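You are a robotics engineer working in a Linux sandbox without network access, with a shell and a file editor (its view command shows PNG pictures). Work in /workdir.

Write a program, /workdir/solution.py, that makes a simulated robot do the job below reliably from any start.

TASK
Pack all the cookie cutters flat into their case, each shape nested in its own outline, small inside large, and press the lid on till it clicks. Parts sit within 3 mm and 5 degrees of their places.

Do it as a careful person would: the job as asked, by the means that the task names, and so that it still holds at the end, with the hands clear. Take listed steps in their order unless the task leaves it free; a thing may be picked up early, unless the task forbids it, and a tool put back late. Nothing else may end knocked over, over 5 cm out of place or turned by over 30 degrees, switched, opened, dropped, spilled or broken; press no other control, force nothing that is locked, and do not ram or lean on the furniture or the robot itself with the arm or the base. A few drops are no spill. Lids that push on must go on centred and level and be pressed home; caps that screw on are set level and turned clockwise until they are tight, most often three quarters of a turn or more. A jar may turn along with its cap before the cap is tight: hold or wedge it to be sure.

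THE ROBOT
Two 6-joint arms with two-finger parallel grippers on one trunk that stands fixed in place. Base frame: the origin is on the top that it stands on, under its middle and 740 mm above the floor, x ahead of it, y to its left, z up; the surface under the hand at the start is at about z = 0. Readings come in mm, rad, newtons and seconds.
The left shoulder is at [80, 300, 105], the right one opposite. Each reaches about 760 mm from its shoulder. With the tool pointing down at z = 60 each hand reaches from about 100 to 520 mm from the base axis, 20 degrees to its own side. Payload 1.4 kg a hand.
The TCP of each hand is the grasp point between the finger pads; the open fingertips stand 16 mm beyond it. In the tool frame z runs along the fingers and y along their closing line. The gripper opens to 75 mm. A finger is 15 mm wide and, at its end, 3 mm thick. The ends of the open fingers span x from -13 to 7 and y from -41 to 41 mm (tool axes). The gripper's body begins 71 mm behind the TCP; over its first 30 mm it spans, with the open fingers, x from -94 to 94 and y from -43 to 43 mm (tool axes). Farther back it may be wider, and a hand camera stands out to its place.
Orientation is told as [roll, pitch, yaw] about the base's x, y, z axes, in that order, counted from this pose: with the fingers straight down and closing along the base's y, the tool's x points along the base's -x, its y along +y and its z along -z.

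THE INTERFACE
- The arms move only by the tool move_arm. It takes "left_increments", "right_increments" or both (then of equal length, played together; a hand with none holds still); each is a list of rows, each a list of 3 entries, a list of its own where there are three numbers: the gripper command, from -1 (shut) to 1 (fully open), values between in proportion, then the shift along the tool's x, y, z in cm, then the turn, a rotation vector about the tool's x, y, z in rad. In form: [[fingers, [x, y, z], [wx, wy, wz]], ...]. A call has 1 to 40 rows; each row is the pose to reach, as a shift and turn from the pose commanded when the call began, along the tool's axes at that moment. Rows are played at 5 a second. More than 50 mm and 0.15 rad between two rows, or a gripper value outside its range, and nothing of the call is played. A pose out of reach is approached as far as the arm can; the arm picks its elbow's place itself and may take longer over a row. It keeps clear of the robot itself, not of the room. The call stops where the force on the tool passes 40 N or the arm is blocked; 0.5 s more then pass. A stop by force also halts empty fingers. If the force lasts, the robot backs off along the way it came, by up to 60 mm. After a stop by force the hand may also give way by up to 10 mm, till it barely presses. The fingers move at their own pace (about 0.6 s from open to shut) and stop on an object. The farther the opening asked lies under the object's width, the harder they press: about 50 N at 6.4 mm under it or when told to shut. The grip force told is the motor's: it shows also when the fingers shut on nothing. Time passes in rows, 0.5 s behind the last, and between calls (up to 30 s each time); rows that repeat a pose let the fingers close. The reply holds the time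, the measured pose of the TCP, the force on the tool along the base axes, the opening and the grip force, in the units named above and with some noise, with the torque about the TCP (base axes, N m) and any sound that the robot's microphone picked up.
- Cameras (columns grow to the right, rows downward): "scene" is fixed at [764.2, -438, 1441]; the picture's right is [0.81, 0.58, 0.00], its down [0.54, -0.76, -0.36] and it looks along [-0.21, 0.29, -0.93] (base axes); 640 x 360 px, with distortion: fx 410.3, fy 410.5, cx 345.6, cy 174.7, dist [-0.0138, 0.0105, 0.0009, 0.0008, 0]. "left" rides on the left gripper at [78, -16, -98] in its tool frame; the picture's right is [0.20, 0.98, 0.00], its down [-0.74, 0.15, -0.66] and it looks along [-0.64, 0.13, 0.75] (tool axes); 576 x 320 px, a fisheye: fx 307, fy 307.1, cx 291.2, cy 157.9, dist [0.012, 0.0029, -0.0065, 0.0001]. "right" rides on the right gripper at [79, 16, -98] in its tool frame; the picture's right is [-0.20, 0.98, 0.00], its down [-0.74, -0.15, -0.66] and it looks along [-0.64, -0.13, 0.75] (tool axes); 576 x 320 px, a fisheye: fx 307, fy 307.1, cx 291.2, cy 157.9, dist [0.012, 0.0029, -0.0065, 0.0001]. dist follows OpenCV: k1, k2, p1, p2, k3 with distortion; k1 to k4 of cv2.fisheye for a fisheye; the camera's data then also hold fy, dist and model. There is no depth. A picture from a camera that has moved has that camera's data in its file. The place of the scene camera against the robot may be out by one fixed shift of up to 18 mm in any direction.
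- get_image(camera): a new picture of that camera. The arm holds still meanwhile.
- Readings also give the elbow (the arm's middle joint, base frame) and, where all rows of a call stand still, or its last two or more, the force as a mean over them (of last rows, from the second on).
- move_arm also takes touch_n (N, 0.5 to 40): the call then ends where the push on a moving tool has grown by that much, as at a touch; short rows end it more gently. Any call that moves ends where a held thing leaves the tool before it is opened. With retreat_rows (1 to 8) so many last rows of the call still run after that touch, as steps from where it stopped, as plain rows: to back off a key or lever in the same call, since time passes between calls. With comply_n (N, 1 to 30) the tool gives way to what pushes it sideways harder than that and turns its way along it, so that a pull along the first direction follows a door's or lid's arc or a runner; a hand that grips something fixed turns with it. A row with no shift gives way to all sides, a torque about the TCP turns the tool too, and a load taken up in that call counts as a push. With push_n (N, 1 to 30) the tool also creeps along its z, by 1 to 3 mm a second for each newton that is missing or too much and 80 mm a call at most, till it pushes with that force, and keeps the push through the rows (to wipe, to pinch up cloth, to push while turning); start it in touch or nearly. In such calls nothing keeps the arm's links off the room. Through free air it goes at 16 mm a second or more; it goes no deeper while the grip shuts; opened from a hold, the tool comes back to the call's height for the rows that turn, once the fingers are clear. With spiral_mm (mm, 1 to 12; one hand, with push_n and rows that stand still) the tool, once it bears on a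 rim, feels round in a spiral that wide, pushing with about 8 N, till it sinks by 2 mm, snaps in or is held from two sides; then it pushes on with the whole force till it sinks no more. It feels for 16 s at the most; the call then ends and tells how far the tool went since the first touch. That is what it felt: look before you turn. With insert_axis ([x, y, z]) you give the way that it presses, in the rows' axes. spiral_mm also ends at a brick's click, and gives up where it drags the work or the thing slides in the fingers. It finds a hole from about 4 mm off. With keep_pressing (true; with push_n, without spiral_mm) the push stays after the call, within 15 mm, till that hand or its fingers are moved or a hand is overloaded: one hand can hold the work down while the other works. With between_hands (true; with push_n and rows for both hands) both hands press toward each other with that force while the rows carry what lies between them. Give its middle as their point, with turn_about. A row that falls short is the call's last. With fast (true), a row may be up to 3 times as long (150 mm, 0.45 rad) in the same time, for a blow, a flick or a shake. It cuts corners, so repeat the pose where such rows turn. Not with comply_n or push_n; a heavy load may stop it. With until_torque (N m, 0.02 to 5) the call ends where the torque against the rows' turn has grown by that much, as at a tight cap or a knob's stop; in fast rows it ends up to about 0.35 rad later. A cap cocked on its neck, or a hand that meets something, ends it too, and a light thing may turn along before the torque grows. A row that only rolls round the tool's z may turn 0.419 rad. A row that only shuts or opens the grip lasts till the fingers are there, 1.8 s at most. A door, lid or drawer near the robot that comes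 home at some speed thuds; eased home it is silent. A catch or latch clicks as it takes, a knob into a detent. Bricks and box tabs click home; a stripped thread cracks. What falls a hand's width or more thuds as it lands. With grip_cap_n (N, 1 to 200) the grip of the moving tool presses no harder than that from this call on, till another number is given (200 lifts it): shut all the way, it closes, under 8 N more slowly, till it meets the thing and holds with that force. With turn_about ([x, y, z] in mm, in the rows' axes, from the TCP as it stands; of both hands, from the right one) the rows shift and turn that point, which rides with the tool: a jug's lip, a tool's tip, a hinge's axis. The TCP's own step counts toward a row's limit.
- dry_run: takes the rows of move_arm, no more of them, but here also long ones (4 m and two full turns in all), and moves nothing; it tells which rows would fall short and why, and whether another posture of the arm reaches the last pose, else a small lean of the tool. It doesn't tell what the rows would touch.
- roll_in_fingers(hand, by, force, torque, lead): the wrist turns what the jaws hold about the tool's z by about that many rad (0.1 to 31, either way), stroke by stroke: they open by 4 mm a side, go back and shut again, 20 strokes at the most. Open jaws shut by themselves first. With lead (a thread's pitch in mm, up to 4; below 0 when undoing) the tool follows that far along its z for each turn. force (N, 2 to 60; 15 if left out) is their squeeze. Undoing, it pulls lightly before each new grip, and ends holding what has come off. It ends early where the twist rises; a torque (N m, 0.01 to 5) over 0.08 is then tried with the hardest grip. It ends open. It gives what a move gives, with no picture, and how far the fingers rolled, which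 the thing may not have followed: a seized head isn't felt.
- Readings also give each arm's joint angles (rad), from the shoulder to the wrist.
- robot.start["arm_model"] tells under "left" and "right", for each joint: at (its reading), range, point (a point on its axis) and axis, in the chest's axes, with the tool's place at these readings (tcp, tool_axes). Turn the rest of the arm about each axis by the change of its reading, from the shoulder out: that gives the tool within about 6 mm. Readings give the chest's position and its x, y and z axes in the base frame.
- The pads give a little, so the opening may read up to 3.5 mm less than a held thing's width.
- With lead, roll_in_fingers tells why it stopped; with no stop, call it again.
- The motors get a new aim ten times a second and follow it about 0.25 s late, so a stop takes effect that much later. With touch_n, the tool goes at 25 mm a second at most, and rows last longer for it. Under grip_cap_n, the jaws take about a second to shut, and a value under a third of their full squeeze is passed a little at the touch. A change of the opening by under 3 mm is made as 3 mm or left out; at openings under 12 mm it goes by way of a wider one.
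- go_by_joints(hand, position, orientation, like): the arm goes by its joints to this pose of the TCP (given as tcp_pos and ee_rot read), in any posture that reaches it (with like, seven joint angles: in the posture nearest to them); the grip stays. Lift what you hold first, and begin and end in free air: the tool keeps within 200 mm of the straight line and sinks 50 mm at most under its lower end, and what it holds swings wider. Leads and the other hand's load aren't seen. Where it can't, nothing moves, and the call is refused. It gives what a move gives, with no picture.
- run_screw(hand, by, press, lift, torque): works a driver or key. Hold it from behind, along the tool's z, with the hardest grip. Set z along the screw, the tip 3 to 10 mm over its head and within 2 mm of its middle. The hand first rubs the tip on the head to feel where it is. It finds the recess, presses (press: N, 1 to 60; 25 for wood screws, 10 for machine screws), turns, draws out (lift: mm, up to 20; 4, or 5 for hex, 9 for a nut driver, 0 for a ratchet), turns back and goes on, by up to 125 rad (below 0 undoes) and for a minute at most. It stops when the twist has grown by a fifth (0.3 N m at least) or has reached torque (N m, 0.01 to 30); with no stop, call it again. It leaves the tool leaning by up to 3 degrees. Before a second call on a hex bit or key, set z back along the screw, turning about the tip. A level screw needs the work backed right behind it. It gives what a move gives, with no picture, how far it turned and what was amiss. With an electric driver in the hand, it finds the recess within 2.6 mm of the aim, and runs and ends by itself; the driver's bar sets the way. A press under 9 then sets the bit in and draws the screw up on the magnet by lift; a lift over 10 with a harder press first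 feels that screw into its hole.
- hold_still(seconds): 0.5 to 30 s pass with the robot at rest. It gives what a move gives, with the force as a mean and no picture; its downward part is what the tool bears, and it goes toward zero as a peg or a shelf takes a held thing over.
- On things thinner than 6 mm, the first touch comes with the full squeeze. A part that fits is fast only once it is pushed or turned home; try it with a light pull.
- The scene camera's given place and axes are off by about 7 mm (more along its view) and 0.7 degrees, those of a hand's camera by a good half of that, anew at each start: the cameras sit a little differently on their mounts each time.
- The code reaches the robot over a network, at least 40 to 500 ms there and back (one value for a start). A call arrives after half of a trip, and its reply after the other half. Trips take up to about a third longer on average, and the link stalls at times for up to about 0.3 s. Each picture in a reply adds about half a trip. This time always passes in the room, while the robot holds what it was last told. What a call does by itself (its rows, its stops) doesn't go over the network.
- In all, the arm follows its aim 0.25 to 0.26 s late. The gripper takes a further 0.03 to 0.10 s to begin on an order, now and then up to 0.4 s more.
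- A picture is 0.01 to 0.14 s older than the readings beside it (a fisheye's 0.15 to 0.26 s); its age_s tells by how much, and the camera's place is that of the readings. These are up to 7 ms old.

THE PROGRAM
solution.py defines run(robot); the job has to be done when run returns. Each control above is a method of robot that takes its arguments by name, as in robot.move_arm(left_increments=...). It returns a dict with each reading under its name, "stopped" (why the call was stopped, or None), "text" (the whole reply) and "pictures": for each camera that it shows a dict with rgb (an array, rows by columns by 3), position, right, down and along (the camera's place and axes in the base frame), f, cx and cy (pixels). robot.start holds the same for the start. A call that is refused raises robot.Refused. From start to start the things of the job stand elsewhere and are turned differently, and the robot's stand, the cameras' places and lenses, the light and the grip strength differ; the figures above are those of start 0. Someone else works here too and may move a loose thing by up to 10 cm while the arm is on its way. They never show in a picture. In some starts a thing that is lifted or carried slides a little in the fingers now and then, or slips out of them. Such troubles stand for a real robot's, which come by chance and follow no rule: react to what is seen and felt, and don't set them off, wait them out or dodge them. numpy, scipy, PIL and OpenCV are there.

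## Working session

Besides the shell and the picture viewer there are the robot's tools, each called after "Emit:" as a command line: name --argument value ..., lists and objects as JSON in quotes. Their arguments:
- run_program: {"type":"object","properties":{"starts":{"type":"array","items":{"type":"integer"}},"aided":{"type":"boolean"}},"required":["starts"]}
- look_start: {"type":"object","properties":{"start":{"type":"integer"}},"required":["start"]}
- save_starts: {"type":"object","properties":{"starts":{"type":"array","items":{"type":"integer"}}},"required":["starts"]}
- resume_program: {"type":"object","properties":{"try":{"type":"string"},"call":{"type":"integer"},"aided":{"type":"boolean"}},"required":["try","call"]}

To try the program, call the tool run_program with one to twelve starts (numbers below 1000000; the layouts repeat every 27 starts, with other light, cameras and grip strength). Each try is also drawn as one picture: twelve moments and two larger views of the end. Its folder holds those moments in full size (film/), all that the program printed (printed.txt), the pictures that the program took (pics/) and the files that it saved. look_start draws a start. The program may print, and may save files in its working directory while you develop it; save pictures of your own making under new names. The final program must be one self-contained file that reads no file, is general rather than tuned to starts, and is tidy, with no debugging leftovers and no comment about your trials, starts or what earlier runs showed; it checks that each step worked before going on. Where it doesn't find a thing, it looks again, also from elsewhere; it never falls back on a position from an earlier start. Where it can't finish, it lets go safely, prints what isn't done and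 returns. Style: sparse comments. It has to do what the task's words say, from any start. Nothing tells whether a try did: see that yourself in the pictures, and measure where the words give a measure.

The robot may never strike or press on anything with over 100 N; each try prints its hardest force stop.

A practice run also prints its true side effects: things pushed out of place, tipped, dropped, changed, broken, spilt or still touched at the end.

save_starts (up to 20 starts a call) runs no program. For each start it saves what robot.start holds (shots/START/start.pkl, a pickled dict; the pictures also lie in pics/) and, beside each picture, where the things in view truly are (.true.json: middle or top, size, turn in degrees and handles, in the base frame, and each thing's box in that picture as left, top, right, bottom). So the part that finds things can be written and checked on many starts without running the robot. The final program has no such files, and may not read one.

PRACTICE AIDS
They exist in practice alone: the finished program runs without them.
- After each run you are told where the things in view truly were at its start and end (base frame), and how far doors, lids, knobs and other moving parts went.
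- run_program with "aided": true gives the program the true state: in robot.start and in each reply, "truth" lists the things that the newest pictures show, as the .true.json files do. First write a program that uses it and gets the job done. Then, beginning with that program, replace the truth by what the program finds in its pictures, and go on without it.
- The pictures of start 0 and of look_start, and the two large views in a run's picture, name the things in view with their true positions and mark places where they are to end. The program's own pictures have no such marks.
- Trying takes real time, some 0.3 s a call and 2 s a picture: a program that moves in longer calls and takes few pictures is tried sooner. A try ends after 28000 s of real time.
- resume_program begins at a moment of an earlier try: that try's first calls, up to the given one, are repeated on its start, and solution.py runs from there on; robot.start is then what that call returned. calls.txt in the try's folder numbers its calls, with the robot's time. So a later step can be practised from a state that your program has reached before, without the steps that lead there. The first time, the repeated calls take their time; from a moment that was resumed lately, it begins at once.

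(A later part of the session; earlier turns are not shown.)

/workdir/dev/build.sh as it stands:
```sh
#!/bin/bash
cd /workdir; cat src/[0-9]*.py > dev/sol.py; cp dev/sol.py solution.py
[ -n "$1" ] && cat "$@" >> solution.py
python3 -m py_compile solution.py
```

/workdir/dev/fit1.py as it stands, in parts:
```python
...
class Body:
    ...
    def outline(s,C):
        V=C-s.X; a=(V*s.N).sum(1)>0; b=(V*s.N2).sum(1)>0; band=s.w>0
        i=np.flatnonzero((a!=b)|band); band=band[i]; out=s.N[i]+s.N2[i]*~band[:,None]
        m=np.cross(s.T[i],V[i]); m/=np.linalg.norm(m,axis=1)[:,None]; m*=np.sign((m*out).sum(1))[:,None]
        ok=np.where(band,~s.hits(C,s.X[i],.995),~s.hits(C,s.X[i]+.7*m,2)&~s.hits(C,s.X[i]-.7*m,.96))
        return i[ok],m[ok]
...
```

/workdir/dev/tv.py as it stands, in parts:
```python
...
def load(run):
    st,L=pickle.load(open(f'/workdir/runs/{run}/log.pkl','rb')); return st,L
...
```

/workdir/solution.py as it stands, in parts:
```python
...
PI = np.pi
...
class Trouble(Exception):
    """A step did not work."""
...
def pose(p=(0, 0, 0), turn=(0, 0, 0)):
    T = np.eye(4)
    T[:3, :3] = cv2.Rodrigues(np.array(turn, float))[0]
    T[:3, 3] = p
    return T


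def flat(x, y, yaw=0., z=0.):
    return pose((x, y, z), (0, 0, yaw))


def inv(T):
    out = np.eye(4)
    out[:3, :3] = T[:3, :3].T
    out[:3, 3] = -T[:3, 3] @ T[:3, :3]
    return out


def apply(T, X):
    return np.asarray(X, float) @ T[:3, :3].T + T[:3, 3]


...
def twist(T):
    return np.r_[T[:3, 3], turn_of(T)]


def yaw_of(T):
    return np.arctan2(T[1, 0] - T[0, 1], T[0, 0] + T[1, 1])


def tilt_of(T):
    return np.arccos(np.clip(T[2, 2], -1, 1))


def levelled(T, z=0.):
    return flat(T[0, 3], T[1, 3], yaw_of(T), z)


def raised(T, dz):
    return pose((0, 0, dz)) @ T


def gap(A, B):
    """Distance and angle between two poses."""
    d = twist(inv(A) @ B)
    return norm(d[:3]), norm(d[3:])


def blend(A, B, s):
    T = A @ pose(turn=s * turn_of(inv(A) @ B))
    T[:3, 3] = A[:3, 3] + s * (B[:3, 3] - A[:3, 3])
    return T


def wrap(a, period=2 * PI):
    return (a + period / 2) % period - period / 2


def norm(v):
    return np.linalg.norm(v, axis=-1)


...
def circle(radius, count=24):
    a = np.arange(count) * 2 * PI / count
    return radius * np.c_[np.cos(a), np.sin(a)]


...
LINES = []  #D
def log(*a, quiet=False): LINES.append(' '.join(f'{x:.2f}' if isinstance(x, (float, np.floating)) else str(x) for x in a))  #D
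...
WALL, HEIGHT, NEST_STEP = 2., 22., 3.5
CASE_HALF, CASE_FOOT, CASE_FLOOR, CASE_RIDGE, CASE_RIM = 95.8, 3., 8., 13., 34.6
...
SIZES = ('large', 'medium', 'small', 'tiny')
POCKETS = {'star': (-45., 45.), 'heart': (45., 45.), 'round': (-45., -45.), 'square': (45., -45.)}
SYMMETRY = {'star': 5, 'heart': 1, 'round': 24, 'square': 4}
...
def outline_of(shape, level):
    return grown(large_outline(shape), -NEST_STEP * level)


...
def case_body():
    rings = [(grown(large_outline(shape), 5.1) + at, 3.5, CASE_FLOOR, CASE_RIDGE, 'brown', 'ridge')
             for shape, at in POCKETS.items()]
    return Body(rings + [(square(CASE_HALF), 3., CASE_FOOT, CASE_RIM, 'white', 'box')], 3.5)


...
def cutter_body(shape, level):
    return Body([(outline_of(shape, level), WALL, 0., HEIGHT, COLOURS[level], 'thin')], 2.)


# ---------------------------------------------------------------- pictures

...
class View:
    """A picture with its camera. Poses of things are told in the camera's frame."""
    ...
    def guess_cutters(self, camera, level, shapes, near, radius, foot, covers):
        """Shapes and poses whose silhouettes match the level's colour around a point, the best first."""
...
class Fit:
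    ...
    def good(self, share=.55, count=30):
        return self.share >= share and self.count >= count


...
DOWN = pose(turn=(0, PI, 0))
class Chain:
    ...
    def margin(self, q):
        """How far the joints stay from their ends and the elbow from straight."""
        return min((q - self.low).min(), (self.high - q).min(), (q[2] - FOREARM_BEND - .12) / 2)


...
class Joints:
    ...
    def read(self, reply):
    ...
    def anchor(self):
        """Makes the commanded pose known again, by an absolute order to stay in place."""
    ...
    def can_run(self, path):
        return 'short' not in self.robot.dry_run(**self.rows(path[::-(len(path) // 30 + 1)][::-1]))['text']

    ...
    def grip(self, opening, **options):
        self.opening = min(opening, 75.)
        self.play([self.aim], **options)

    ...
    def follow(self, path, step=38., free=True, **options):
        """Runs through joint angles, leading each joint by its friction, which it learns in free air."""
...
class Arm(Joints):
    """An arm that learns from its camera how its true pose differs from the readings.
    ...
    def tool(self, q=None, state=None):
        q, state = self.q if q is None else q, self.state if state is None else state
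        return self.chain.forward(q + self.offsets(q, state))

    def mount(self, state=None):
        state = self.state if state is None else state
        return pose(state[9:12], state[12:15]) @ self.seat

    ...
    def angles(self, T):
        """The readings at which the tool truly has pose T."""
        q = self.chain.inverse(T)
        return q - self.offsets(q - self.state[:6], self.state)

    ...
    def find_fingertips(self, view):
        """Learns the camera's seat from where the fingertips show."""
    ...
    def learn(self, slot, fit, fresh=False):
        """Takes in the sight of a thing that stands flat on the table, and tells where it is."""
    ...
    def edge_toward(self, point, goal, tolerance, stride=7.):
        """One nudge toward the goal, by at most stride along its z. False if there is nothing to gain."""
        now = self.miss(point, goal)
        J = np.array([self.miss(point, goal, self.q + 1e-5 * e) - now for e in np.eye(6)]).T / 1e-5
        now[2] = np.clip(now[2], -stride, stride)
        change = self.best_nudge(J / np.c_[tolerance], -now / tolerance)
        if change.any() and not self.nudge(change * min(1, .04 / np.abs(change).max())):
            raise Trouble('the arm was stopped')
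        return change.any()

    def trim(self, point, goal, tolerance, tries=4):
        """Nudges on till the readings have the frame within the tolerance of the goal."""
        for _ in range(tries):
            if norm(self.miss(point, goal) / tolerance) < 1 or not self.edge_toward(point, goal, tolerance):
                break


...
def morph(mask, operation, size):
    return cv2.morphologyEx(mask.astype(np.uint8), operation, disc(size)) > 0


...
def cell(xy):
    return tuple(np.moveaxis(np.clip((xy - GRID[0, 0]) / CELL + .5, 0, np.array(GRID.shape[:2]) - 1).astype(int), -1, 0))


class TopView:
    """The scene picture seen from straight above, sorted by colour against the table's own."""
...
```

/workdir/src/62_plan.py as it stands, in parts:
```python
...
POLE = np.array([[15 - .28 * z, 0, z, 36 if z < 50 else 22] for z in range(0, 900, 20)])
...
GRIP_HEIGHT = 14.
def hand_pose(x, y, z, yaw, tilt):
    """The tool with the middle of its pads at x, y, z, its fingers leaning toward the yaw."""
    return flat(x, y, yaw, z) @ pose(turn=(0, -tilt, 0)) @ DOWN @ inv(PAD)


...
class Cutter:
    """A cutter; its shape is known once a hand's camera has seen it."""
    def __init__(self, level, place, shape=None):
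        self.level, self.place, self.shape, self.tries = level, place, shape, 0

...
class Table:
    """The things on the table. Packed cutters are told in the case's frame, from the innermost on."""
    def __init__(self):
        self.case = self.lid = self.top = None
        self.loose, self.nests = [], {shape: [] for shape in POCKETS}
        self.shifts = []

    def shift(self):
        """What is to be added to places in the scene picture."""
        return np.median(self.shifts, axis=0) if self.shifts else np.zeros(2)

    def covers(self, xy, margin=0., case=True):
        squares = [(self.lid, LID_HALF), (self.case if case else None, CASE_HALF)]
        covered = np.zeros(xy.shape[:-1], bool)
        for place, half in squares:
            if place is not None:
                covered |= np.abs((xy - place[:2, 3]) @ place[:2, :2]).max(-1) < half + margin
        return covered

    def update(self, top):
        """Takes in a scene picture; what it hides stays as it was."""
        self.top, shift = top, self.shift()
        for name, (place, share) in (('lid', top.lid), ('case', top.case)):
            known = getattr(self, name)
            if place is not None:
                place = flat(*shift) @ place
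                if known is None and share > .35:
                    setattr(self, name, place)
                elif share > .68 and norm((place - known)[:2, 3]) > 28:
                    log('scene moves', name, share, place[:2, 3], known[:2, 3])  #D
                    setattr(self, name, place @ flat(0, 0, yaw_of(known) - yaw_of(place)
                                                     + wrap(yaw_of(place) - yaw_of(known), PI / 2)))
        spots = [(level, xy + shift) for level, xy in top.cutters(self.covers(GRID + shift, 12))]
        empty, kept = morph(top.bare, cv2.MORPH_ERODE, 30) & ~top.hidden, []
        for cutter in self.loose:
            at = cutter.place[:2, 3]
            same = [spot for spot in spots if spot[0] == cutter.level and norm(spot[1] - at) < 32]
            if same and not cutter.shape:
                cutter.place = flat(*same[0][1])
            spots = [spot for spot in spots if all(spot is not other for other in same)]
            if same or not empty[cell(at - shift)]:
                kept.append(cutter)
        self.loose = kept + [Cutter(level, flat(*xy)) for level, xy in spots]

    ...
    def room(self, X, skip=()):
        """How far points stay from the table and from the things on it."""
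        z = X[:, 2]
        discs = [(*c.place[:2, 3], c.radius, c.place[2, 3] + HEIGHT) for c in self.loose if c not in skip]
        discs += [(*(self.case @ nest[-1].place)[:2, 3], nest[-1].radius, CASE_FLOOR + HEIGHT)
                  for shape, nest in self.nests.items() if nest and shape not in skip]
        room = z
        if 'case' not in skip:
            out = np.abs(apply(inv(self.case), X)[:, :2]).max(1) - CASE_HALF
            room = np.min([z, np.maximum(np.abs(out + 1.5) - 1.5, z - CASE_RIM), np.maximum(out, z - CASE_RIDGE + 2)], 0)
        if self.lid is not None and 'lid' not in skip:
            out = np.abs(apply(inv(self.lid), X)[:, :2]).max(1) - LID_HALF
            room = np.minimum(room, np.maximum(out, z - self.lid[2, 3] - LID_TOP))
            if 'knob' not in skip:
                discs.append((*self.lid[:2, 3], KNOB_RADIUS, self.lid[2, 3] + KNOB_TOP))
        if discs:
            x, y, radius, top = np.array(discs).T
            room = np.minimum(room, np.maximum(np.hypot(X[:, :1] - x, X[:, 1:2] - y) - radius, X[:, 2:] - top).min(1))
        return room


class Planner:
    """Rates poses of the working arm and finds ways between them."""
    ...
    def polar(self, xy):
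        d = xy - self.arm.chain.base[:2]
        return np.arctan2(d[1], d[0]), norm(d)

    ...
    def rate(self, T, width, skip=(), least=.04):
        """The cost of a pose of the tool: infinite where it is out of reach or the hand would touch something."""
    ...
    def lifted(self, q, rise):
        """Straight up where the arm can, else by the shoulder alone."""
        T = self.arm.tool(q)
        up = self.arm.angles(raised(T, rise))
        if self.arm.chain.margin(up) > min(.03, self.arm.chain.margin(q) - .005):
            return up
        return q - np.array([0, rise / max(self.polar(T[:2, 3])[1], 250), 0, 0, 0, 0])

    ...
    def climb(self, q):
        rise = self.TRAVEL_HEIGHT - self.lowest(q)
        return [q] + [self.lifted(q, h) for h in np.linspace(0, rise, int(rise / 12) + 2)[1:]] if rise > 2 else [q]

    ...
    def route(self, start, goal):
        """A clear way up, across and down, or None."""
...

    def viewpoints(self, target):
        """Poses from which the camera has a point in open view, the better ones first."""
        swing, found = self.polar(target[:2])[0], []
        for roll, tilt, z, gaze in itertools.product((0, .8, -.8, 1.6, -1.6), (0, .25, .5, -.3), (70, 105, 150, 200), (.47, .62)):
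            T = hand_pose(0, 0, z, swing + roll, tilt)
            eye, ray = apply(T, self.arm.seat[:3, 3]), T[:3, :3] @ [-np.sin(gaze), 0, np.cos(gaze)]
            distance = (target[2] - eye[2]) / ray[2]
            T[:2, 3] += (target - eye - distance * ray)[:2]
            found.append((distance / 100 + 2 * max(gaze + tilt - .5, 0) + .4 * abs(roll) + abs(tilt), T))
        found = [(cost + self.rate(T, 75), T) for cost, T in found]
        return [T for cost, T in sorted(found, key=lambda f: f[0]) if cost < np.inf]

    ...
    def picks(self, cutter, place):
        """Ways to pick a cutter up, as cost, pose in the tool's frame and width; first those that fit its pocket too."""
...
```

```bash
cd /workdir && python3 - <<'E'
s=open('src/62_plan.py').read()
a=s.index("        for name, (place, share) in (('lid'"); b=s.index("        spots = [(level")
s=s[:a]+'''        for name, (place, share) in (('lid', top.lid), ('case', top.case)):
            known = getattr(self, name)
            if share > self.trust[name]:
                self.trust[name], place = min(share, .68), flat(*shift) @ place
                if known is None:
                    setattr(self, name, place)
                elif norm((place - known)[:2, 3]) > 28:
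                    log('scene moves', name, share, place[:2, 3], known[:2, 3])  #D
                    setattr(self, name, flat(*place[:2, 3], yaw_of(known) + wrap(yaw_of(place) - yaw_of(known), PI / 2)))
'''+s[b:]
s=s.replace("        self.shifts = []\n","        self.shifts, self.trust = [], {'case': .35, 'lid': .35}\n")
s=s.replace("def viewpoints(self, target):","def viewpoints(self, target, rolls=(0, .8, -.8, 1.6, -1.6), heights=(70, 105, 150, 200)):")
s=s.replace("itertools.product((0, .8, -.8, 1.6, -1.6), (0, .25, .5, -.3), (70, 105, 150, 200), (.47, .62))","itertools.product(rolls, (0, .25, .5, -.3), heights, (.47, .62))")
open('src/62_plan.py','w').write(s)
E
cat > src/70_hand.py <<'E'
# ---------------------------------------------------------------- seeing and handling

SQUEEZE = 18.
ROUGH = (8, 8, 6, 4, 3, 2, 2)
TRAVEL_OPENING = 75.


class Worker:
    """One arm at work, with what it knows of the table. The other arm stays folded."""

    def __init__(self, robot):
        self.robot, self.table = robot, Table()
        self.arm, self.idle = Arm(robot, 'left'), Arm(robot, 'right')
        self.held = self.grasp = self.plan = None
        self.tips_seen = False

    def survey(self, picture=None):
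        picture = picture or self.robot.get_image(camera='scene')['pictures']['scene']
        balls = np.vstack([POLE] + [arm.balls(arm.q) for arm in (self.arm, self.idle)])
        self.table.update(TopView(View(picture), balls))
        log('survey', [f'{c.level}{(c.shape or "")[:2]}' for c in self.table.loose], self.table.shift())  #D

    def fold(self, arm, radius):
        arm.anchor()
        x, y = arm.chain.base[:2] + radius * np.array([np.cos(arm.q[0]), np.sin(arm.q[0])])
        goal = hand_pose(x, y, 100, arm.q[0], 0)
        if not arm.follow([arm.angles(blend(arm.tool(), goal, s)) for s in np.linspace(0, 1, 6)[1:]]):
            print(f'The {arm.side} arm did not fold all the way.')

    def prepare(self):
        """Folds both arms out of the view, chooses the one nearer to the case and calibrates it there."""
        table = self.table
        self.survey(self.robot.start['pictures']['scene'])
        for radius in (210, 170):
            for arm in (self.arm, self.idle):
                self.fold(arm, radius)
            self.survey()
            if table.case is not None:
                break
        else:
            raise Trouble('the case was not found')
        self.arm, self.idle = sorted((self.arm, self.idle), key=lambda arm: norm(arm.chain.base - table.case[:3, 3]))
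        self.plan = Planner(self.arm, self.idle, table)
        told = table.case[:2, 3]
        self.find_case(fresh=True)
        for roll in (1.3, -1.3):
            if self.go_to_first(self.plan.viewpoints(apply(table.case, (0, 0, CASE_FLOOR)), [roll], [85, 110])):
                self.see_case(self.look(), wide=True)
        table.shifts.append(table.case[:2, 3] - told)
        for place in [cutter.place for cutter in table.loose] + [table.lid] * (table.lid is not None):
            place[:2, 3] += table.shift()
        self.survey()

    def move(self, path, **options):
        if not self.arm.sure:
            self.arm.anchor()
        if not self.arm.follow(path, **options):
            raise Trouble('the arm was stopped')

    def way_to(self, q, onward=()):
        """A clear way to the joint angles, tried out where it comes near the robot's own body."""
        arm, path = self.arm, self.plan.route(self.arm.q, q)
        if path is None:
            return None
        whole = path + list(onward)
        if min(self.plan.polar(arm.tool(q)[:2, 3])[1] for q in whole[len(whole) // 3:]) < 190:
            if not arm.sure:
                arm.anchor()
            if not arm.can_run(whole):
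                log('dry run refused')  #D
                return None
        return path

    def go_to_first(self, poses):
        for T in poses[:8]:
            path = self.way_to(self.arm.angles(T))
            if path:
                self.move(path)
                return True
        return False

    def go_and_look(self, target, attempt, **options):
        """Takes a picture of a point, from a different side at each attempt."""
        rolls = [(0, .8, -.8, 1.6, -1.6), (.8, 1.6), (-.8, -1.6), (0,)][attempt % 4]
        if self.held is None:
            self.arm.opening = TRAVEL_OPENING
        if not (self.go_to_first(self.plan.viewpoints(target, rolls, **options))
                or self.go_to_first(self.plan.viewpoints(target))):
            log('no viewpoint', target)  #D
        return self.look()

    def look(self):
        view = self.arm.look()
        if not self.tips_seen and self.held is None and self.arm.width > 45:
            self.tips_seen = self.arm.find_fingertips(view)
            log('tips', self.tips_seen, self.arm.state[9:12])  #D
        return view

    def contents(self, case):
        return [(cutter.body, case @ cutter.place) for nest in self.table.nests.values() for cutter in nest[-1:]]

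    def see_case(self, view, others=(), wide=False, fresh=False):
        """The case in the camera's frame, or None."""
        body, start = case_body(), inv(self.arm.camera()) @ self.table.case

        def fit_from(T, reach):
            hiding = list(others) + self.contents(T)
            T = view.slide(body, T, reach, hiding) if reach else T
            return view.fit(body, T, (15, 15, 15, .08, .08, .1), ROUGH, list(others) + self.contents(T))

        fit = fit_from(start, 0)
        if fresh or not fit.good(.62, 60):
            turns = np.arange(4) * PI / 2 if wide else [0]
            fits = [fit_from(start @ flat(0, 0, turn + more), 80 if wide else 40)
                    for turn in turns for more in ((0, .14, -.14) if wide else [0])]
            fit = max(fits + [fit], key=lambda f: f.share * (f.count > 50))
        log('case', fit.share, fit.count, twist(inv(start) @ fit.place) * [1, 1, 1, 1e3, 1e3, 1e3], quiet=True)  #D
        if not fit.good(.5, 50):
            return None
        self.table.case, self.table.trust['case'] = self.arm.learn('case', fit, fresh), .68
        return fit.place

    def find_case(self, fresh=False):
        for attempt in range(5):
            view = self.go_and_look(apply(self.table.case, (0, 0, CASE_FLOOR)), attempt, heights=(110, 150))
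            if self.see_case(view, self.load_in_view(), True, fresh) is not None:
                return
            self.survey()
        raise Trouble('the case was not found')

    def load_in_view(self):
        return [] if self.held is None else [(self.held.body, inv(self.arm.mount()) @ self.grasp)]

    def spot_cutter(self, view, level, near, radius, foot=0.):
        """The cutter of that size that shows around a point, or None. The table takes note of it."""
        table, camera = self.table, self.arm.camera()
        shapes = [shape for shape, nest in table.nests.items() if all(c.level != level for c in nest)]
        guesses = view.guess_cutters(camera, level, shapes, near, radius, foot, lambda xy: table.covers(xy, 6, foot == 0))
        fits = [(view.fit(cutter_body(shape, level), inv(camera) @ place, (8, 8, 5, .04, .04, .2)), shape)
                for shape, place in guesses[:6]]
        log('spot', level, near, [(s, round(f.share, 2), f.count) for f, s in fits])  #D
        fit, shape = max(fits, key=lambda f: f[0].share * (f[0].count > 30), default=(None, None))
        if fit is None or not fit.good(.72):
            return None
        cutter = Cutter(level, None, shape)
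        self.note(cutter, fit, fresh=True)
        for old in [c for c in table.loose if c.level == level]:
            if old.shape == shape or norm((old.place - cutter.place)[:2, 3]) < 32:
                table.loose.remove(old)
                if not old.shape:
                    table.shifts.append(table.shift() + (cutter.place - old.place)[:2, 3])
        table.loose.append(cutter)
        return cutter

    def note(self, cutter, fit, fresh=False):
        place = self.arm.camera() @ fit.place
        if abs(place[2, 3]) < 5 + 10 * fresh and tilt_of(place) < .08 and not self.table.covers(place[:2, 3]):
            self.arm.learn('thing', fit, fresh)
            place = self.arm.camera() @ fit.place
        cutter.place = levelled(place, place[2, 3]) if tilt_of(place) < .06 else place

    def see_again(self, cutter):
        view, back = self.look(), inv(self.arm.camera())
        others = self.contents(back @ self.table.case) + [(case_body(), back @ self.table.case)]
        for slide in (False, True):
            start = view.slide(cutter.body, back @ cutter.place, 30) if slide else back @ cutter.place
            fit = view.fit(cutter.body, start, (8, 8, 6, .04, .04, .1), ROUGH, others)
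            log('again', fit.share, fit.count, twist(inv(back @ cutter.place) @ fit.place) * [1, 1, 1, 1e3, 1e3, 1e3], quiet=True)  #D
            if fit.good(.7):
                return self.note(cutter, fit)
        cutter.shape = None
        raise Trouble(f'the {cutter} is not where it was')

    def see_held(self, view):
        """Measures how the thing sits in the fingers; gives it in the camera's frame."""
        body, start = self.held.body, inv(self.arm.mount()) @ self.grasp
        fit = view.fit(body, start, (4, 4, 4, .08, .08, .1), ROUGH)
        if not fit.good(.75):
            y = inv(self.grasp)[:3, 1]
            starts = [view.slide(body, start @ pose((0, 0, GRIP_HEIGHT), y * turn) @ pose((0, 0, -GRIP_HEIGHT)), 30)
                      for turn in (0, .2, -.2, .4, -.4)]
            fit = max([view.fit(body, T, (8, 8, 8, .2, .2, .2), ROUGH) for T in starts] + [fit], key=lambda f: f.share)
        log('held', fit.share, fit.count, twist(inv(start) @ fit.place) * [1, 1, 1, 1e3, 1e3, 1e3], quiet=True)  #D
        if not fit.good(.55):
            raise Trouble(f'the {self.held} does not show in the fingers')
        self.grasp = self.arm.mount() @ fit.place
        return fit.place

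    def take(self, thing, grasp, width, outline):
        """Shuts the fingers on a thing that is to sit at grasp in the tool's frame."""
        self.arm.grip(0, grip_cap_n=SQUEEZE)
        log('take', str(thing), width, self.arm.width)  #D
        if not width - 7 < self.arm.width < width + 5:
            self.arm.grip(width + 14)
            raise Trouble(f'the fingers missed the {thing}')
        self.held, self.grasp = thing, grasp
        self.plan.load = np.c_[apply(grasp, np.c_[outline, outline[:, 0] * 0]), outline[:, 0] * 0 + 5]

    def let_go(self, rise=34.):
        """Opens the fingers and rises; tells where the thing was left."""
        arm = self.arm
        place = arm.tool() @ self.grasp
        arm.grip(arm.width + 14)
        self.held, self.plan.load = None, self.plan.load[:0]
        self.move([self.plan.lifted(arm.q, rise * s) for s in (.3, .6, 1)], step=12)
        return place

    def pick(self, cutter, ways):
        arm, plan = self.arm, self.plan
        for _, grasp, width in ways:
            goal = arm.angles(cutter.place @ inv(grasp))
            path = self.way_to(plan.lifted(goal, 34), [goal])
            if path:
                break
        else:
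            raise Trouble(f'there is no clear way to the {cutter}')
        log('pick', str(cutter), cutter.place[:3, 3], 'cost', _, 'q', goal * 1000)  #D
        arm.opening = min(width + 16, 75)
        self.move(path)
        self.see_again(cutter)
        goal = arm.angles(cutter.place @ inv(grasp))
        if arm.chain.margin(goal) < 0 or gap(arm.tool(), arm.tool(plan.lifted(goal, 34)))[0] > 30:
            raise Trouble(f'the {cutter} is not where it was')
        self.move([plan.lifted(goal, rise) for rise in (28, 19, 10, 0)], step=12)
        self.see_again(cutter)
        tolerance = np.array([2, 2, 1.2, .05, .05, 1 if cutter.shape == 'round' else .06])
        log('at grasp', arm.miss(grasp, cutter.place) * [1, 1, 1, 1e3, 1e3, 1e3])  #D
        arm.trim(grasp, cutter.place, tolerance)
        if norm(arm.miss(grasp, cutter.place) / tolerance) > 3:
            raise Trouble(f'the fingers did not get down beside the {cutter}')
        self.take(cutter, grasp, width, outline_of(cutter.shape, cutter.level))
        self.table.loose.remove(cutter)

    def free_places(self, radius):
        """Spots of bare table in easy reach, with room for a thing of that radius."""
        table, base = self.table, self.arm.chain.base[:2]
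        xy = base + np.vstack([circle(r, int(r / 6)) for r in range(240, 540, 35)])
        inner = morph(table.top.top, cv2.MORPH_ERODE, 2 * radius + 40)
        xy = xy[inner[cell(xy - table.shift())] & (norm(xy) > radius + 110) & (xy[:, 0] > base[0])]
        room = table.room(np.c_[xy, np.full(len(xy), 10.)], ['table']) - radius
        return xy[room > 18], room[room > 18]

    def set_aside(self):
        """Stands the held cutter on a free spot from where it can be taken to its pocket."""
        arm, plan, cutter = self.arm, self.plan, self.held
        now, options = arm.tool() @ self.grasp, []
        xy, room = self.free_places(cutter.radius)
        costs = 40 / room + norm(xy - now[:2, 3]) / 200 + np.abs(norm(xy - arm.chain.base[:2]) - 380) / 100
        for k in np.argsort(costs)[:24]:
            for yaw in np.arange(12) * PI / 6:
                place = flat(*xy[k], yaw)
                options.append((costs[k] + plan.rate(place @ inv(self.grasp), arm.width + 14), place))
        options = [option for option in sorted(options, key=lambda o: o[0]) if option[0] < np.inf]
        load, plan.load = plan.load, plan.load[:0]
        direct = (place for _, place in options[:24] if any(way[0] < 50 for way in plan.picks(cutter, place)))
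        best = list(itertools.islice(direct, 1))
        plan.load = load
        for place in best + [place for _, place in options[:12]]:
            path = self.way_to(plan.lifted(arm.angles(place @ inv(self.grasp)), 36))
            if path:
                break
        else:
            raise Trouble(f'there is no free spot for the {cutter}')
        log('aside', place[:2, 3], len(best))  #D
        self.move(path)
        self.see_held(self.look())
        self.put_down(place)

    def put_down(self, place):
        cutter, goal = self.held, self.arm.angles(place @ inv(self.grasp))
        self.move([self.plan.lifted(goal, rise) for rise in (20, 10, 0)], step=10, free=False)
        self.table.loose.append(cutter)
        cutter.place = levelled(self.arm.tool() @ self.grasp)
        self.let_go()


E
cat > src/75_pack.py <<'E'
class Packer(Worker):
    """Packs the cutters from the smallest on, each larger one lowered over those in its pocket."""

    def see_nest(self, view, case, cutters, others):
        """Measures packed cutters against the case."""
        for cutter in cutters:
            hiding = others + [(c.body, case @ c.place) for c in self.table.nests[cutter.shape] if c is not cutter]
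            fit = view.fit(cutter.body, case @ cutter.place, (3, 3, .3, .008, .008, .08), others=hiding)
            log('  nest', cutter.level, fit.share, fit.count, twist(inv(self.table.seat(cutter.shape)) @ inv(case) @ fit.place) * [1, 1, 1, 1e3, 1e3, 1e3], quiet=True)  #D
            if not fit.good(.5, 20):
                return False
            cutter.place = levelled(inv(case) @ fit.place, CASE_FLOOR)
        return True

    def see_pocket(self, seat, over_nest):
        """Where the held cutter has to go: on its seat, or else round the one that stands there."""
        view, cutter = self.look(), self.held
        held = self.see_held(view)
        others = [(cutter.body, held)]
        case = self.see_case(view, others)
        if case is None:
            raise Trouble('the case is not where it was')
        self.grasp = self.arm.mount() @ held
        if over_nest:
            inner = self.table.nests[cutter.shape][-1]
            if not self.see_nest(view, case, [inner], others):
                raise Trouble(f'the {inner} does not show in its pocket')
            turn = wrap(yaw_of(inner.place) - yaw_of(seat), 2 * PI / SYMMETRY[cutter.shape])
            seat = flat(*inner.place[:2, 3], yaw_of(seat) + turn, CASE_FLOOR)
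        goal = self.arm.camera() @ case @ seat
        if cutter.shape == 'round':
            goal = goal @ flat(0, 0, yaw_of(inv(goal) @ self.arm.tool() @ self.grasp))
        return goal

    def line_up(self, seat, over_nest, height):
        """Holds the cutter that high right over its goal."""
        arm, tolerance = self.arm, np.array([.55, .55, 1.6, .035, .035, .022])
        for attempt in range(8):
            goal = raised(self.see_pocket(seat, over_nest), height)
            miss = arm.miss(self.grasp, goal)
            log('line up', height, miss * [1, 1, 1, 1e3, 1e3, 1e3], norm(miss / tolerance))  #D
            if norm(miss / tolerance) < 1.2 + .15 * attempt:
                return goal
            if norm(miss[:2]) > 5 or norm(miss[3:]) > .08:
                level = raised(goal, max(miss[2], 0))
                if self.plan.rate(level @ inv(self.grasp), arm.width, [self.held.shape], 0) == np.inf:
                    raise Trouble(f'the {self.held} sits too badly in the fingers')
                self.move([arm.angles(level @ inv(self.grasp))], step=8)
            arm.trim(self.grasp, goal, tolerance, 5)
        raise Trouble(f'the {self.held} could not be lined up')

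    def pass_rim(self, seat, over_nest, rim):
        """Lowers the held cutter past a rim of that height."""
        arm, tolerance = self.arm, np.array([.5, .5, 1.2, .06, .06, .03])
        for _ in range(4):
            goal = raised(self.line_up(seat, over_nest, rim + 3.5), -7.5)
            arm.edge_toward(self.grasp, goal, tolerance, 8)
            if arm.miss(self.grasp, goal)[2] > 1.8:
                arm.trim(self.grasp, goal, tolerance, 2)
            miss = arm.miss(self.grasp, self.see_pocket(seat, over_nest))
            log('passed', rim, miss * [1, 1, 1, 1e3, 1e3, 1e3])  #D
            if miss[2] + 20 * norm(miss[3:5]) < rim - .5 and norm(miss[:2]) < 1.8:
                return
        raise Trouble(f'the {self.held} does not go in')

    def insert(self):
        """Sets the held cutter into its pocket. False if this grip does not allow it."""
        arm, plan, table, cutter = self.arm, self.plan, self.table, self.held
        seats = [table.seat(cutter.shape, k) for k in range(SYMMETRY[cutter.shape])]
        inside = [seat for seat in seats if np.less(gap(table.case @ seat, arm.tool() @ self.grasp), (9, .2)).all()]
        if inside:
            seat = inside[0]
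        else:
            costs = [plan.rate(table.case @ seat @ inv(self.grasp), arm.width + 14, [cutter.shape]) for seat in seats]
            if min(costs) == np.inf or tilt_of(self.grasp @ DOWN) > .5:
                return False
            seat = seats[np.argmin(costs)]
            if not self.go_to_first([raised(table.case @ seat, HEIGHT + 13) @ inv(self.grasp)]):
                return False
            if table.nests[cutter.shape]:
                self.pass_rim(seat, True, HEIGHT)
            goal = raised(self.see_pocket(seat, False), 8.5) if not table.nests[cutter.shape] else raised(self.goal, 8.5)
            arm.trim(self.grasp, goal, np.array([.6, .6, 2, .05, .05, .03]), 6)
        self.pass_rim(seat, False, CASE_RIDGE - CASE_FLOOR)
        cutter.place = levelled(inv(table.case) @ arm.tool() @ self.grasp, CASE_FLOOR)
        table.nests[cutter.shape].append(cutter)
        self.let_go()
        self.check_nest(cutter)
        return True

    def off_seat(self, cutter):
        """The cutter's distance and turn from its seat, as a share of what is allowed."""
        off = inv(self.table.seat(cutter.shape)) @ cutter.place
        turn = wrap(yaw_of(off), 2 * PI / SYMMETRY[cutter.shape]) * (cutter.shape != 'round')
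        return max(norm(off[:3, 3]) / 3, abs(turn) / np.radians(5), tilt_of(off) / np.radians(5))

    def check_nest(self, cutter):
        """Looks at the cutter just packed; if it sits badly, it counts as loose again."""
        table, view = self.table, self.look()
        nest, case = table.nests[cutter.shape], self.see_case(view)
        if case is not None:
            fit = view.fit(cutter.body, case @ cutter.place, (4, 4, 3, .05, .05, .1),
                           others=[(c.body, case @ c.place) for c in nest[:-1]])
            cutter.place = inv(case) @ fit.place
            log('CHECK', str(cutter), fit.share, twist(inv(table.seat(cutter.shape)) @ cutter.place) * [1, 1, 1, 1e3, 1e3, 1e3], self.off_seat(cutter))  #D
            if fit.good(.6) and self.off_seat(cutter) < .7:
                cutter.place = levelled(cutter.place, CASE_FLOOR)
                self.see_nest(view, case, nest[:-1], [])
                log('  inner', [round(self.off_seat(c), 2) for c in nest])  #D
                return
        nest.pop()
        cutter.place = table.case @ cutter.place
        table.loose.append(cutter)
        raise Trouble(f'the {cutter} is not on its seat')

    def find_cutter(self, spot):
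        """Looks for the cutter that the table has at a spot."""
        near = spot.place[:2, 3]
        foot = CASE_FLOOR if self.table.covers(near) else 0.
        for attempt in range(3):
            view = self.go_and_look(np.r_[near, foot + HEIGHT / 2], attempt)
            cutter = self.spot_cutter(view, spot.level, near, 40 + 40 * attempt, foot)
            if cutter:
                return cutter
        self.table.loose.remove(spot)
        raise Trouble(f'the {spot} is not where it seemed to be')

    def pack_one(self, level):
        plan, table = self.plan, self.table
        if self.held is None:
            spots = [c for c in table.loose if c.level == level]
            if not spots:
                raise Trouble(f'a {SIZES[level]} cutter was not found')
            cutter = min(spots, key=lambda c: abs(plan.polar(c.place[:2, 3])[1] - 330) - 1000 * bool(c.shape))
            if not cutter.shape:
                cutter = self.find_cutter(cutter)
            ways = plan.picks(cutter, cutter.place)
            if not ways:
                return self.draw_in(cutter)
            self.pick(cutter, ways)
        if self.insert():
            self.survey()
        else:
            self.set_aside()

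    def recover(self):
        """Gets back to a known state after a trouble."""
        arm, table = self.arm, self.table
        if self.held is not None and arm.width < 8:
            self.held.place, self.held.shape = levelled(arm.tool() @ self.grasp), None
            table.loose.append(self.held)
            self.held, self.plan.load = None, self.plan.load[:0]
        if len(self.plan.climb(arm.q)) > 1:
            self.move(self.plan.climb(arm.q)[1:], step=15)
        self.survey()

    def pack_cutters(self):
        troubles = 0
        for level in (3, 2, 1, 0):
            wanted = 1 if level == 3 else len(POCKETS)
            while sum(c.level == level for nest in self.table.nests.values() for c in nest) < wanted:
                try:
                    self.pack_one(level)
                except Trouble as trouble:
                    print(f'Trying again: {trouble}.')
                    log('TROUBLE', trouble)  #D
                    troubles += 1
                    if troubles > 5:
                        raise
                    self.recover()


E
python3 - <<'E'
s=open('/workdir/src/75_pack.py').read()
s=s.replace('''            goal = raised(self.see_pocket(seat, False), 8.5) if not table.nests[cutter.shape] else raised(self.goal, 8.5)
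            arm.trim(self.grasp, goal, np.array([.6, .6, 2, .05, .05, .03]), 6)
''','')
s=s.replace("            arm.trim(self.grasp, goal, tolerance, 5)","            arm.trim(self.grasp, goal, tolerance, 4 + int(miss[2] / 6))")
open('/workdir/src/75_pack.py','w').write(s)
E
cat > dev/harness.py <<'E'

import pickle, time, traceback
LOG=[]
class Spy:
    def __init__(s,robot): s.r=robot; s.start=robot.start; s.Refused=robot.Refused
    def __getattr__(s,name):
        def f(**kw):
            t=time.time()
            try: r=getattr(s.r,name)(**kw)
            except s.Refused as e: LOG.append(dict(call=name,kw=kw,refused=str(e))); raise
            k=dict(r)
            if 'pictures' in k: k['pictures']={c:dict(p,rgb=cv2.imencode('.png',np.asarray(p['rgb']))[1]) for c,p in k['pictures'].items()}
            LOG.append(dict(call=name,kw=kw,r=k,dt=time.time()-t))
            if name=='get_image': log('#%d'%len(LOG),kw['camera'])
            return r
        return f
def run(robot):
    t=time.time()
    try: dev_main(Spy(robot))
    except Exception: log(traceback.format_exc()); print(traceback.format_exc()[-600:])
    finally:
        print('calls',len(LOG),'real',round(time.time()-t))
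        if not hasattr(robot,'replay'):
            pickle.dump((robot.start,LOG),open('log.pkl','wb')); open('log.txt','w').write('\n'.join(LINES))
E
cat > dev/m1.py <<'E'
def dev_main(robot):
    P=Packer(robot); P.draw_in=lambda c: 1/0
    P.prepare(); P.pack_cutters()
E
cat > dev/replay.py <<'E'
"""python3 replay.py RUN [solution]: replays a run's replies through the present code"""
import sys,pickle,cv2,numpy as np,importlib.util
class Replay:
    replay=True
    class Refused(Exception): pass
    class End(BaseException): pass
    def __init__(s,run,until=None): s.start,s.L=pickle.load(open(f'/workdir/runs/{run}/log.pkl','rb')); s.k=0; s.until=until or len(s.L)
    def __getattr__(s,name):
        def f(**kw):
            if s.k>=s.until: raise s.End()
            e=s.L[s.k]; s.k+=1
            if e['call']!=name: print('DIVERGED at',s.k,e['call'],name); raise s.End()
            if 'refused' in e: raise s.Refused(e['refused'])
            return unpack(e['r'])
        return f
def unpack(r):
    r=dict(r)
    if 'pictures' in r: r['pictures']={c:dict(p,rgb=cv2.imdecode(p['rgb'],1)) for c,p in r['pictures'].items()}
    return r
def module(path):
    spec=importlib.util.spec_from_file_location('m',path); m=importlib.util.module_from_spec(spec); spec.loader.exec_module(m); return m
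def until(run,n,path=None):
    """state of the program just after call n"""
    m=module(path or f'/workdir/runs/{run}/solution.py'); R=Replay(run,n); keep=[]
    init=m.Worker.__init__
    def spy(self,robot): keep.append(self); init(self,robot)
    m.Worker.__init__=spy
    look=m.Arm.look; views=[]
    def l(self):
        v=look(self); v.cam=self.camera(); v.n=R.k; views.append(v); return v
    m.Arm.look=l
    try: m.dev_main(R)
    except R.End: pass
    except m.Trouble as e: print('trouble',e)
    return m,keep[0],views
E
python3 - <<'E'
s=open('/workdir/src/62_plan.py').read()
s=s.replace('''        room = z
        if 'case' not in skip:''','''        room = z + 1000 * ('table' in skip)
        if 'case' not in skip:''').replace("room = np.min([z, np.maximum","room = np.min([room, np.maximum")
s=s.replace("self.level, self.place, self.shape, self.tries = level, place, shape, 0","self.level, self.place, self.shape = level, place, shape")
open('/workdir/src/62_plan.py','w').write(s)
s=open('/workdir/src/70_hand.py').read()
s=s.replace("room = table.room(np.c_[xy, np.full(len(xy), 10.)], ['table']) - radius","room = table.room(np.c_[xy, np.zeros(len(xy))], ['table']) - radius")
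open('/workdir/src/70_hand.py','w').write(s)
E
dev/build.sh dev/harness.py dev/m1.py; df -h /workdir | tail -1
```

```text
/dev/vda        252G  1.8G   80G   3% /
```

Emit:
run_program --starts '[24]' --aided true

```text
start 24: the program ran to its end; ended at 956 s after 692 calls; force stops 0; side effects: none; picture: runs/010_start24/film.png
truly, at the start (base frame, mm): large star cutter middle [621.0, -307.0, 11.0], turned -180.0 degrees; medium star cutter middle [135.0, -499.0, 11.0], turned 20.0 degrees; small star cutter middle [235.0, -124.0, 11.0], turned 144.0 degrees; large heart cutter middle [426.0, -193.0, 11.0], turned -104.0 degrees; medium heart cutter middle [525.0, -469.0, 11.0], turned 101.0 degrees; small heart cutter middle [344.0, 29.0, 11.0], turned -8.0 degrees; large round cutter middle [152.0, -48.0, 11.0], turned -153.0 degrees; medium round cutter middle [449.0, -357.0, 11.0], turned -75.0 degrees; small round cutter middle [33.0, -461.0, 11.0], turned -99.0 degrees; tiny round cutter middle [443.0, -564.0, 11.0], turned -22.0 degrees; large square cutter middle [332.0, -78.0, 11.0], turned -125.0 degrees; medium square cutter middle [419.0, -650.0, 11.0], turned 94.0 degrees; small square cutter middle [428.0, -482.0, 11.0], turned -41.0 degrees; cutter case lid middle [-115.0, -159.0, 21.0], turned 165.0 degrees; cookie cutter case middle [269.0, -297.0, 18.0], turned 135.0 degrees
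truly, at the end (base frame, mm): large star cutter middle [621.0, -307.0, 11.0], turned -180.0 degrees; medium star cutter middle [135.0, -499.0, 11.0], turned 20.0 degrees; small star cutter middle [269.0, -357.0, 19.0], turned -11.0 degrees; large heart cutter middle [426.0, -193.0, 11.0], turned -104.0 degrees; medium heart cutter middle [525.0, -469.0, 11.0], turned 101.0 degrees; small heart cutter middle [250.0, 17.0, 11.0], turned -29.0 degrees; large round cutter middle [152.0, -48.0, 11.0], turned -153.0 degrees; medium round cutter middle [449.0, -357.0, 11.0], turned -75.0 degrees; small round cutter middle [33.0, -461.0, 11.0], turned -99.0 degrees; tiny round cutter middle [332.0, -297.0, 19.0], turned 119.0 degrees; large square cutter middle [332.0, -78.0, 11.0], turned -125.0 degrees; medium square cutter middle [419.0, -650.0, 11.0], turned 94.0 degrees; small square cutter middle [268.0, -233.0, 19.0], turned -136.0 degrees; cutter case lid middle [-115.0, -159.0, 21.0], turned 165.0 degrees; cookie cutter case middle [269.0, -297.0, 18.0], turned 135.0 degrees
Trying again: the tiny round cutter could not be lined up.
Trying again: the tiny round cutter is not on its seat.
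Trying again: the tiny round cutter is not on its seat.
Trying again: the arm was stopped.
Trying again: the small heart cutter does not show in the fingers.
Trying again: the small heart cutter does not show in the fingers.
^^^^^^^^
  File "solution.py", line 1567, in dev_main
    P.prepare(); P.pack_cutters()
                 ~~~~~~~~~~~~~~^^
  File "solution.py", line 1531, in pack_cutters
    self.pack_one(level)
    ~~~~~~~~~~~~~^^^^^^^
  File "solution.py", line 1512, in pack_one
    self.set_aside()
    ~~~~~~~~~~~~~~^^
  File "solution.py", line 1360, in set_aside
    self.see_held(self.look())
    ~~~~~~~~~~~~~^^^^^^^^^^^^^
  File "solution.py", line 1279, in see_held
    raise Trouble(f'the {self.held} does not show in the fingers')
<run_path>.Trouble: the small heart cutter does not show in the fingers

calls 692 real 1166
```

```bash
cd /workdir && ls runs/010_start24 && wc -l runs/010_start24/log.txt && head -150 runs/010_start24/log.txt | cut -c1-190
```

```text
calls.txt
film
film.png
pics
printed.txt
solution.pywc: runs/010_start24/log.txt: No such file or directory
```

View /workdir/runs/010_start24/film.png

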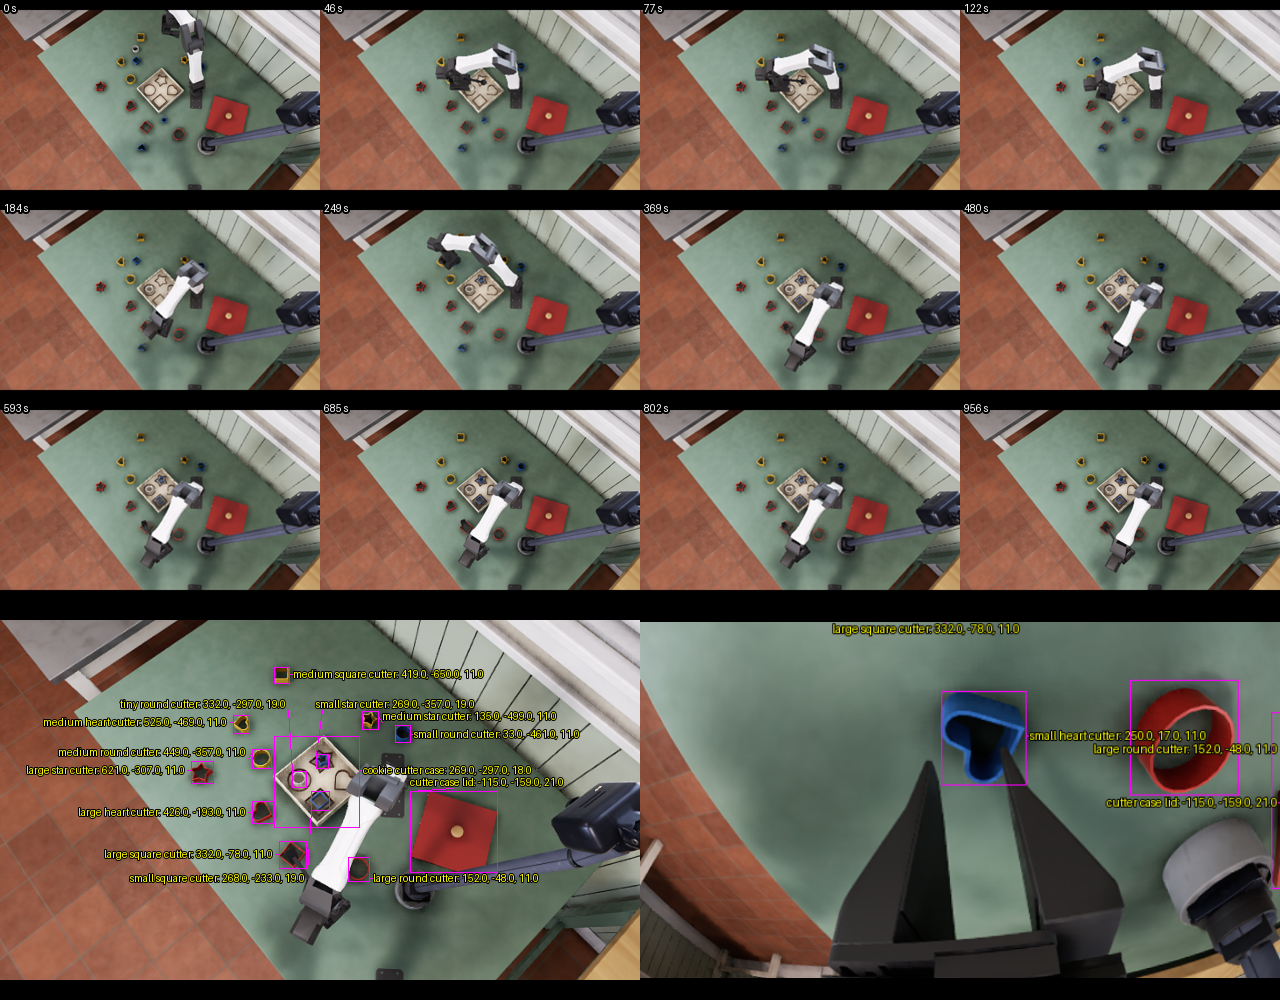

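```bash
cd /workdir && python3 - <<'E'
s=open('dev/harness.py').read()
s=s.replace("if not hasattr(robot,'replay'):","if True:")
s=s.replace("            t=time.time()\n            try: r=","            t=time.time()\n            if len(LOG)>LIMIT: raise RuntimeError('call limit')\n            try: r=")
s=s.replace("LOG=[]\n","LOG=[]; LIMIT=900\n")
open('dev/harness.py','w').write(s)
E
cat > dev/m1.py <<'E'
LIMIT=170
def dev_main(robot):
    P=Packer(robot); P.draw_in=lambda c: 1/0
    P.prepare(); P.pack_cutters()
E
dev/build.sh dev/harness.py dev/m1.py
```

```text
(no output)
```

Emit:
run_program --starts '[24,12]' --aided true

```text
start 24: the program ran to its end; ended at 257 s after 171 calls; force stops 0; side effects: none; picture: runs/011_start24/film.png
truly, at the start (base frame, mm): large star cutter middle [621.0, -307.0, 11.0], turned -180.0 degrees; medium star cutter middle [135.0, -499.0, 11.0], turned 20.0 degrees; small star cutter middle [235.0, -124.0, 11.0], turned 144.0 degrees; large heart cutter middle [426.0, -193.0, 11.0], turned -104.0 degrees; medium heart cutter middle [525.0, -469.0, 11.0], turned 101.0 degrees; small heart cutter middle [344.0, 29.0, 11.0], turned -8.0 degrees; large round cutter middle [152.0, -48.0, 11.0], turned -153.0 degrees; medium round cutter middle [449.0, -357.0, 11.0], turned -75.0 degrees; small round cutter middle [33.0, -461.0, 11.0], turned -99.0 degrees; tiny round cutter middle [443.0, -564.0, 11.0], turned -22.0 degrees; large square cutter middle [332.0, -78.0, 11.0], turned -125.0 degrees; medium square cutter middle [419.0, -650.0, 11.0], turned 94.0 degrees; small square cutter middle [428.0, -482.0, 11.0], turned -41.0 degrees; cutter case lid middle [-115.0, -159.0, 21.0], turned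 165.0 degrees; cookie cutter case middle [269.0, -297.0, 18.0], turned 135.0 degrees
truly, at the end (base frame, mm): large star cutter middle [621.0, -307.0, 11.0], turned -180.0 degrees; medium star cutter middle [135.0, -499.0, 11.0], turned 20.0 degrees; small star cutter middle [269.0, -358.0, 19.0], turned -10.0 degrees; large heart cutter middle [426.0, -193.0, 11.0], turned -104.0 degrees; medium heart cutter middle [525.0, -469.0, 11.0], turned 101.0 degrees; small heart cutter middle [257.0, 17.0, 11.0], turned 0.0 degrees; large round cutter middle [152.0, -48.0, 11.0], turned -153.0 degrees; medium round cutter middle [449.0, -357.0, 11.0], turned -75.0 degrees; small round cutter middle [33.0, -461.0, 11.0], turned -99.0 degrees; tiny round cutter middle [333.0, -297.0, 19.0], turned -85.0 degrees; large square cutter middle [332.0, -78.0, 11.0], turned -125.0 degrees; medium square cutter middle [419.0, -650.0, 11.0], turned 94.0 degrees; small square cutter middle [269.0, -233.0, 19.0], turned -136.0 degrees; cutter case lid middle [-115.0, -159.0, 21.0], turned 165.0 degrees; cookie cutter case middle [269.0, -297.0, 18.0], turned 135.0 degrees
Trying again: the tiny white cutter is not where it was.
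Trying again: the tiny round cutter is not on its seat.

    self.see_again(cutter)
    ~~~~~~~~~~~~~~^^^^^^^^
  File "solution.py", line 1257, in see_again
    view, back = self.look(), inv(self.arm.camera())
                 ~~~~~~~~~^^
  File "solution.py", line 1187, in look
    view = self.arm.look()
  File "solution.py", line 662, in look
    view = View(self.robot.get_image(camera=self.side)['pictures'][self.side])
                ~~~~~~~~~~~~~~~~~~~~^^^^^^^^^^^^^^^^^^
  File "solution.py", line 1549, in f
    if len(LOG)>LIMIT: raise RuntimeError('call limit')
                       ^^^^^^^^^^^^^^^^^^^^^^^^^^^^^^^^
RuntimeError: call limit

calls 171 real 349

start 12: the program ran to its end; ended at 55 s after 42 calls; force stops 0; side effects: cc round tiny is still touched; picture: runs/011_start12/film.png
truly, at the start (base frame, mm): large star cutter middle [79.0, 87.0, 11.0], turned 55.0 degrees; medium star cutter middle [258.0, -111.0, 11.0], turned 136.0 degrees; small star cutter middle [325.0, -291.0, 11.0], turned 30.0 degrees; large heart cutter middle [557.0, -379.0, 11.0], turned -95.0 degrees; medium heart cutter middle [358.0, 10.0, 11.0], turned 119.0 degrees; small heart cutter middle [255.0, -262.0, 11.0], turned 175.0 degrees; large round cutter middle [660.0, -302.0, 11.0], turned 62.0 degrees; medium round cutter middle [388.0, 137.0, 11.0], turned 54.0 degrees; small round cutter middle [276.0, -344.0, 11.0], turned -43.0 degrees; tiny round cutter middle [252.0, 64.0, 11.0], turned -25.0 degrees; large square cutter middle [554.0, -38.0, 11.0], turned 83.0 degrees; medium square cutter middle [148.0, -106.0, 11.0], turned 109.0 degrees; small square cutter middle [481.0, 102.0, 11.0], turned -112.0 degrees; cutter case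 lid middle [798.0, -156.0, 21.0], turned 43.0 degrees; cookie cutter case middle [438.0, -198.0, 18.0], turned -45.0 degrees
truly, at the end (base frame, mm): large star cutter middle [79.0, 87.0, 11.0], turned 55.0 degrees; medium star cutter middle [258.0, -111.0, 11.0], turned 136.0 degrees; small star cutter middle [325.0, -291.0, 11.0], turned 30.0 degrees; large heart cutter middle [557.0, -379.0, 11.0], turned -95.0 degrees; medium heart cutter middle [358.0, 10.0, 11.0], turned 119.0 degrees; small heart cutter middle [255.0, -262.0, 11.0], turned 175.0 degrees; large round cutter middle [660.0, -302.0, 11.0], turned 62.0 degrees; medium round cutter middle [388.0, 137.0, 11.0], turned 54.0 degrees; small round cutter middle [276.0, -344.0, 11.0], turned -43.0 degrees; tiny round cutter middle [370.0, -197.0, 51.0], turned -74.0 degrees; large square cutter middle [554.0, -38.0, 11.0], turned 83.0 degrees; medium square cutter middle [148.0, -106.0, 11.0], turned 109.0 degrees; small square cutter middle [481.0, 102.0, 11.0], turned -112.0 degrees; cutter case lid middle [798.0, -156.0, 21.0], turned 43.0 degrees; cookie cutter case middle [438.0, -198.0, 18.0], turned -45.0 degrees
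Trying again: the tiny round cutter does not show in the fingers.
Trying again: the tiny round cutter does not show in the fingers.
Trying again: the tiny round cutter does not show in the fingers.
Trying again: the tiny round cutter does not show in the fingers.
Trying again: the tiny round cutter does not show in the fingers.
Trying again: the tiny round cutter does not show in the fingers.
^^^^^^^^^^^^^
  File "solution.py", line 1426, in pass_rim
    goal = raised(self.line_up(seat, over_nest, rim + 3.5), -7.5)
                  ~~~~~~~~~~~~^^^^^^^^^^^^^^^^^^^^^^^^^^^^
  File "solution.py", line 1409, in line_up
    goal = raised(self.see_pocket(seat, over_nest), height)
                  ~~~~~~~~~~~~~~~^^^^^^^^^^^^^^^^^
  File "solution.py", line 1388, in see_pocket
    held = self.see_held(view)
  File "solution.py", line 1279, in see_held
    raise Trouble(f'the {self.held} does not show in the fingers')
<run_path>.Trouble: the tiny round cutter does not show in the fingers

calls 42 real 86
```

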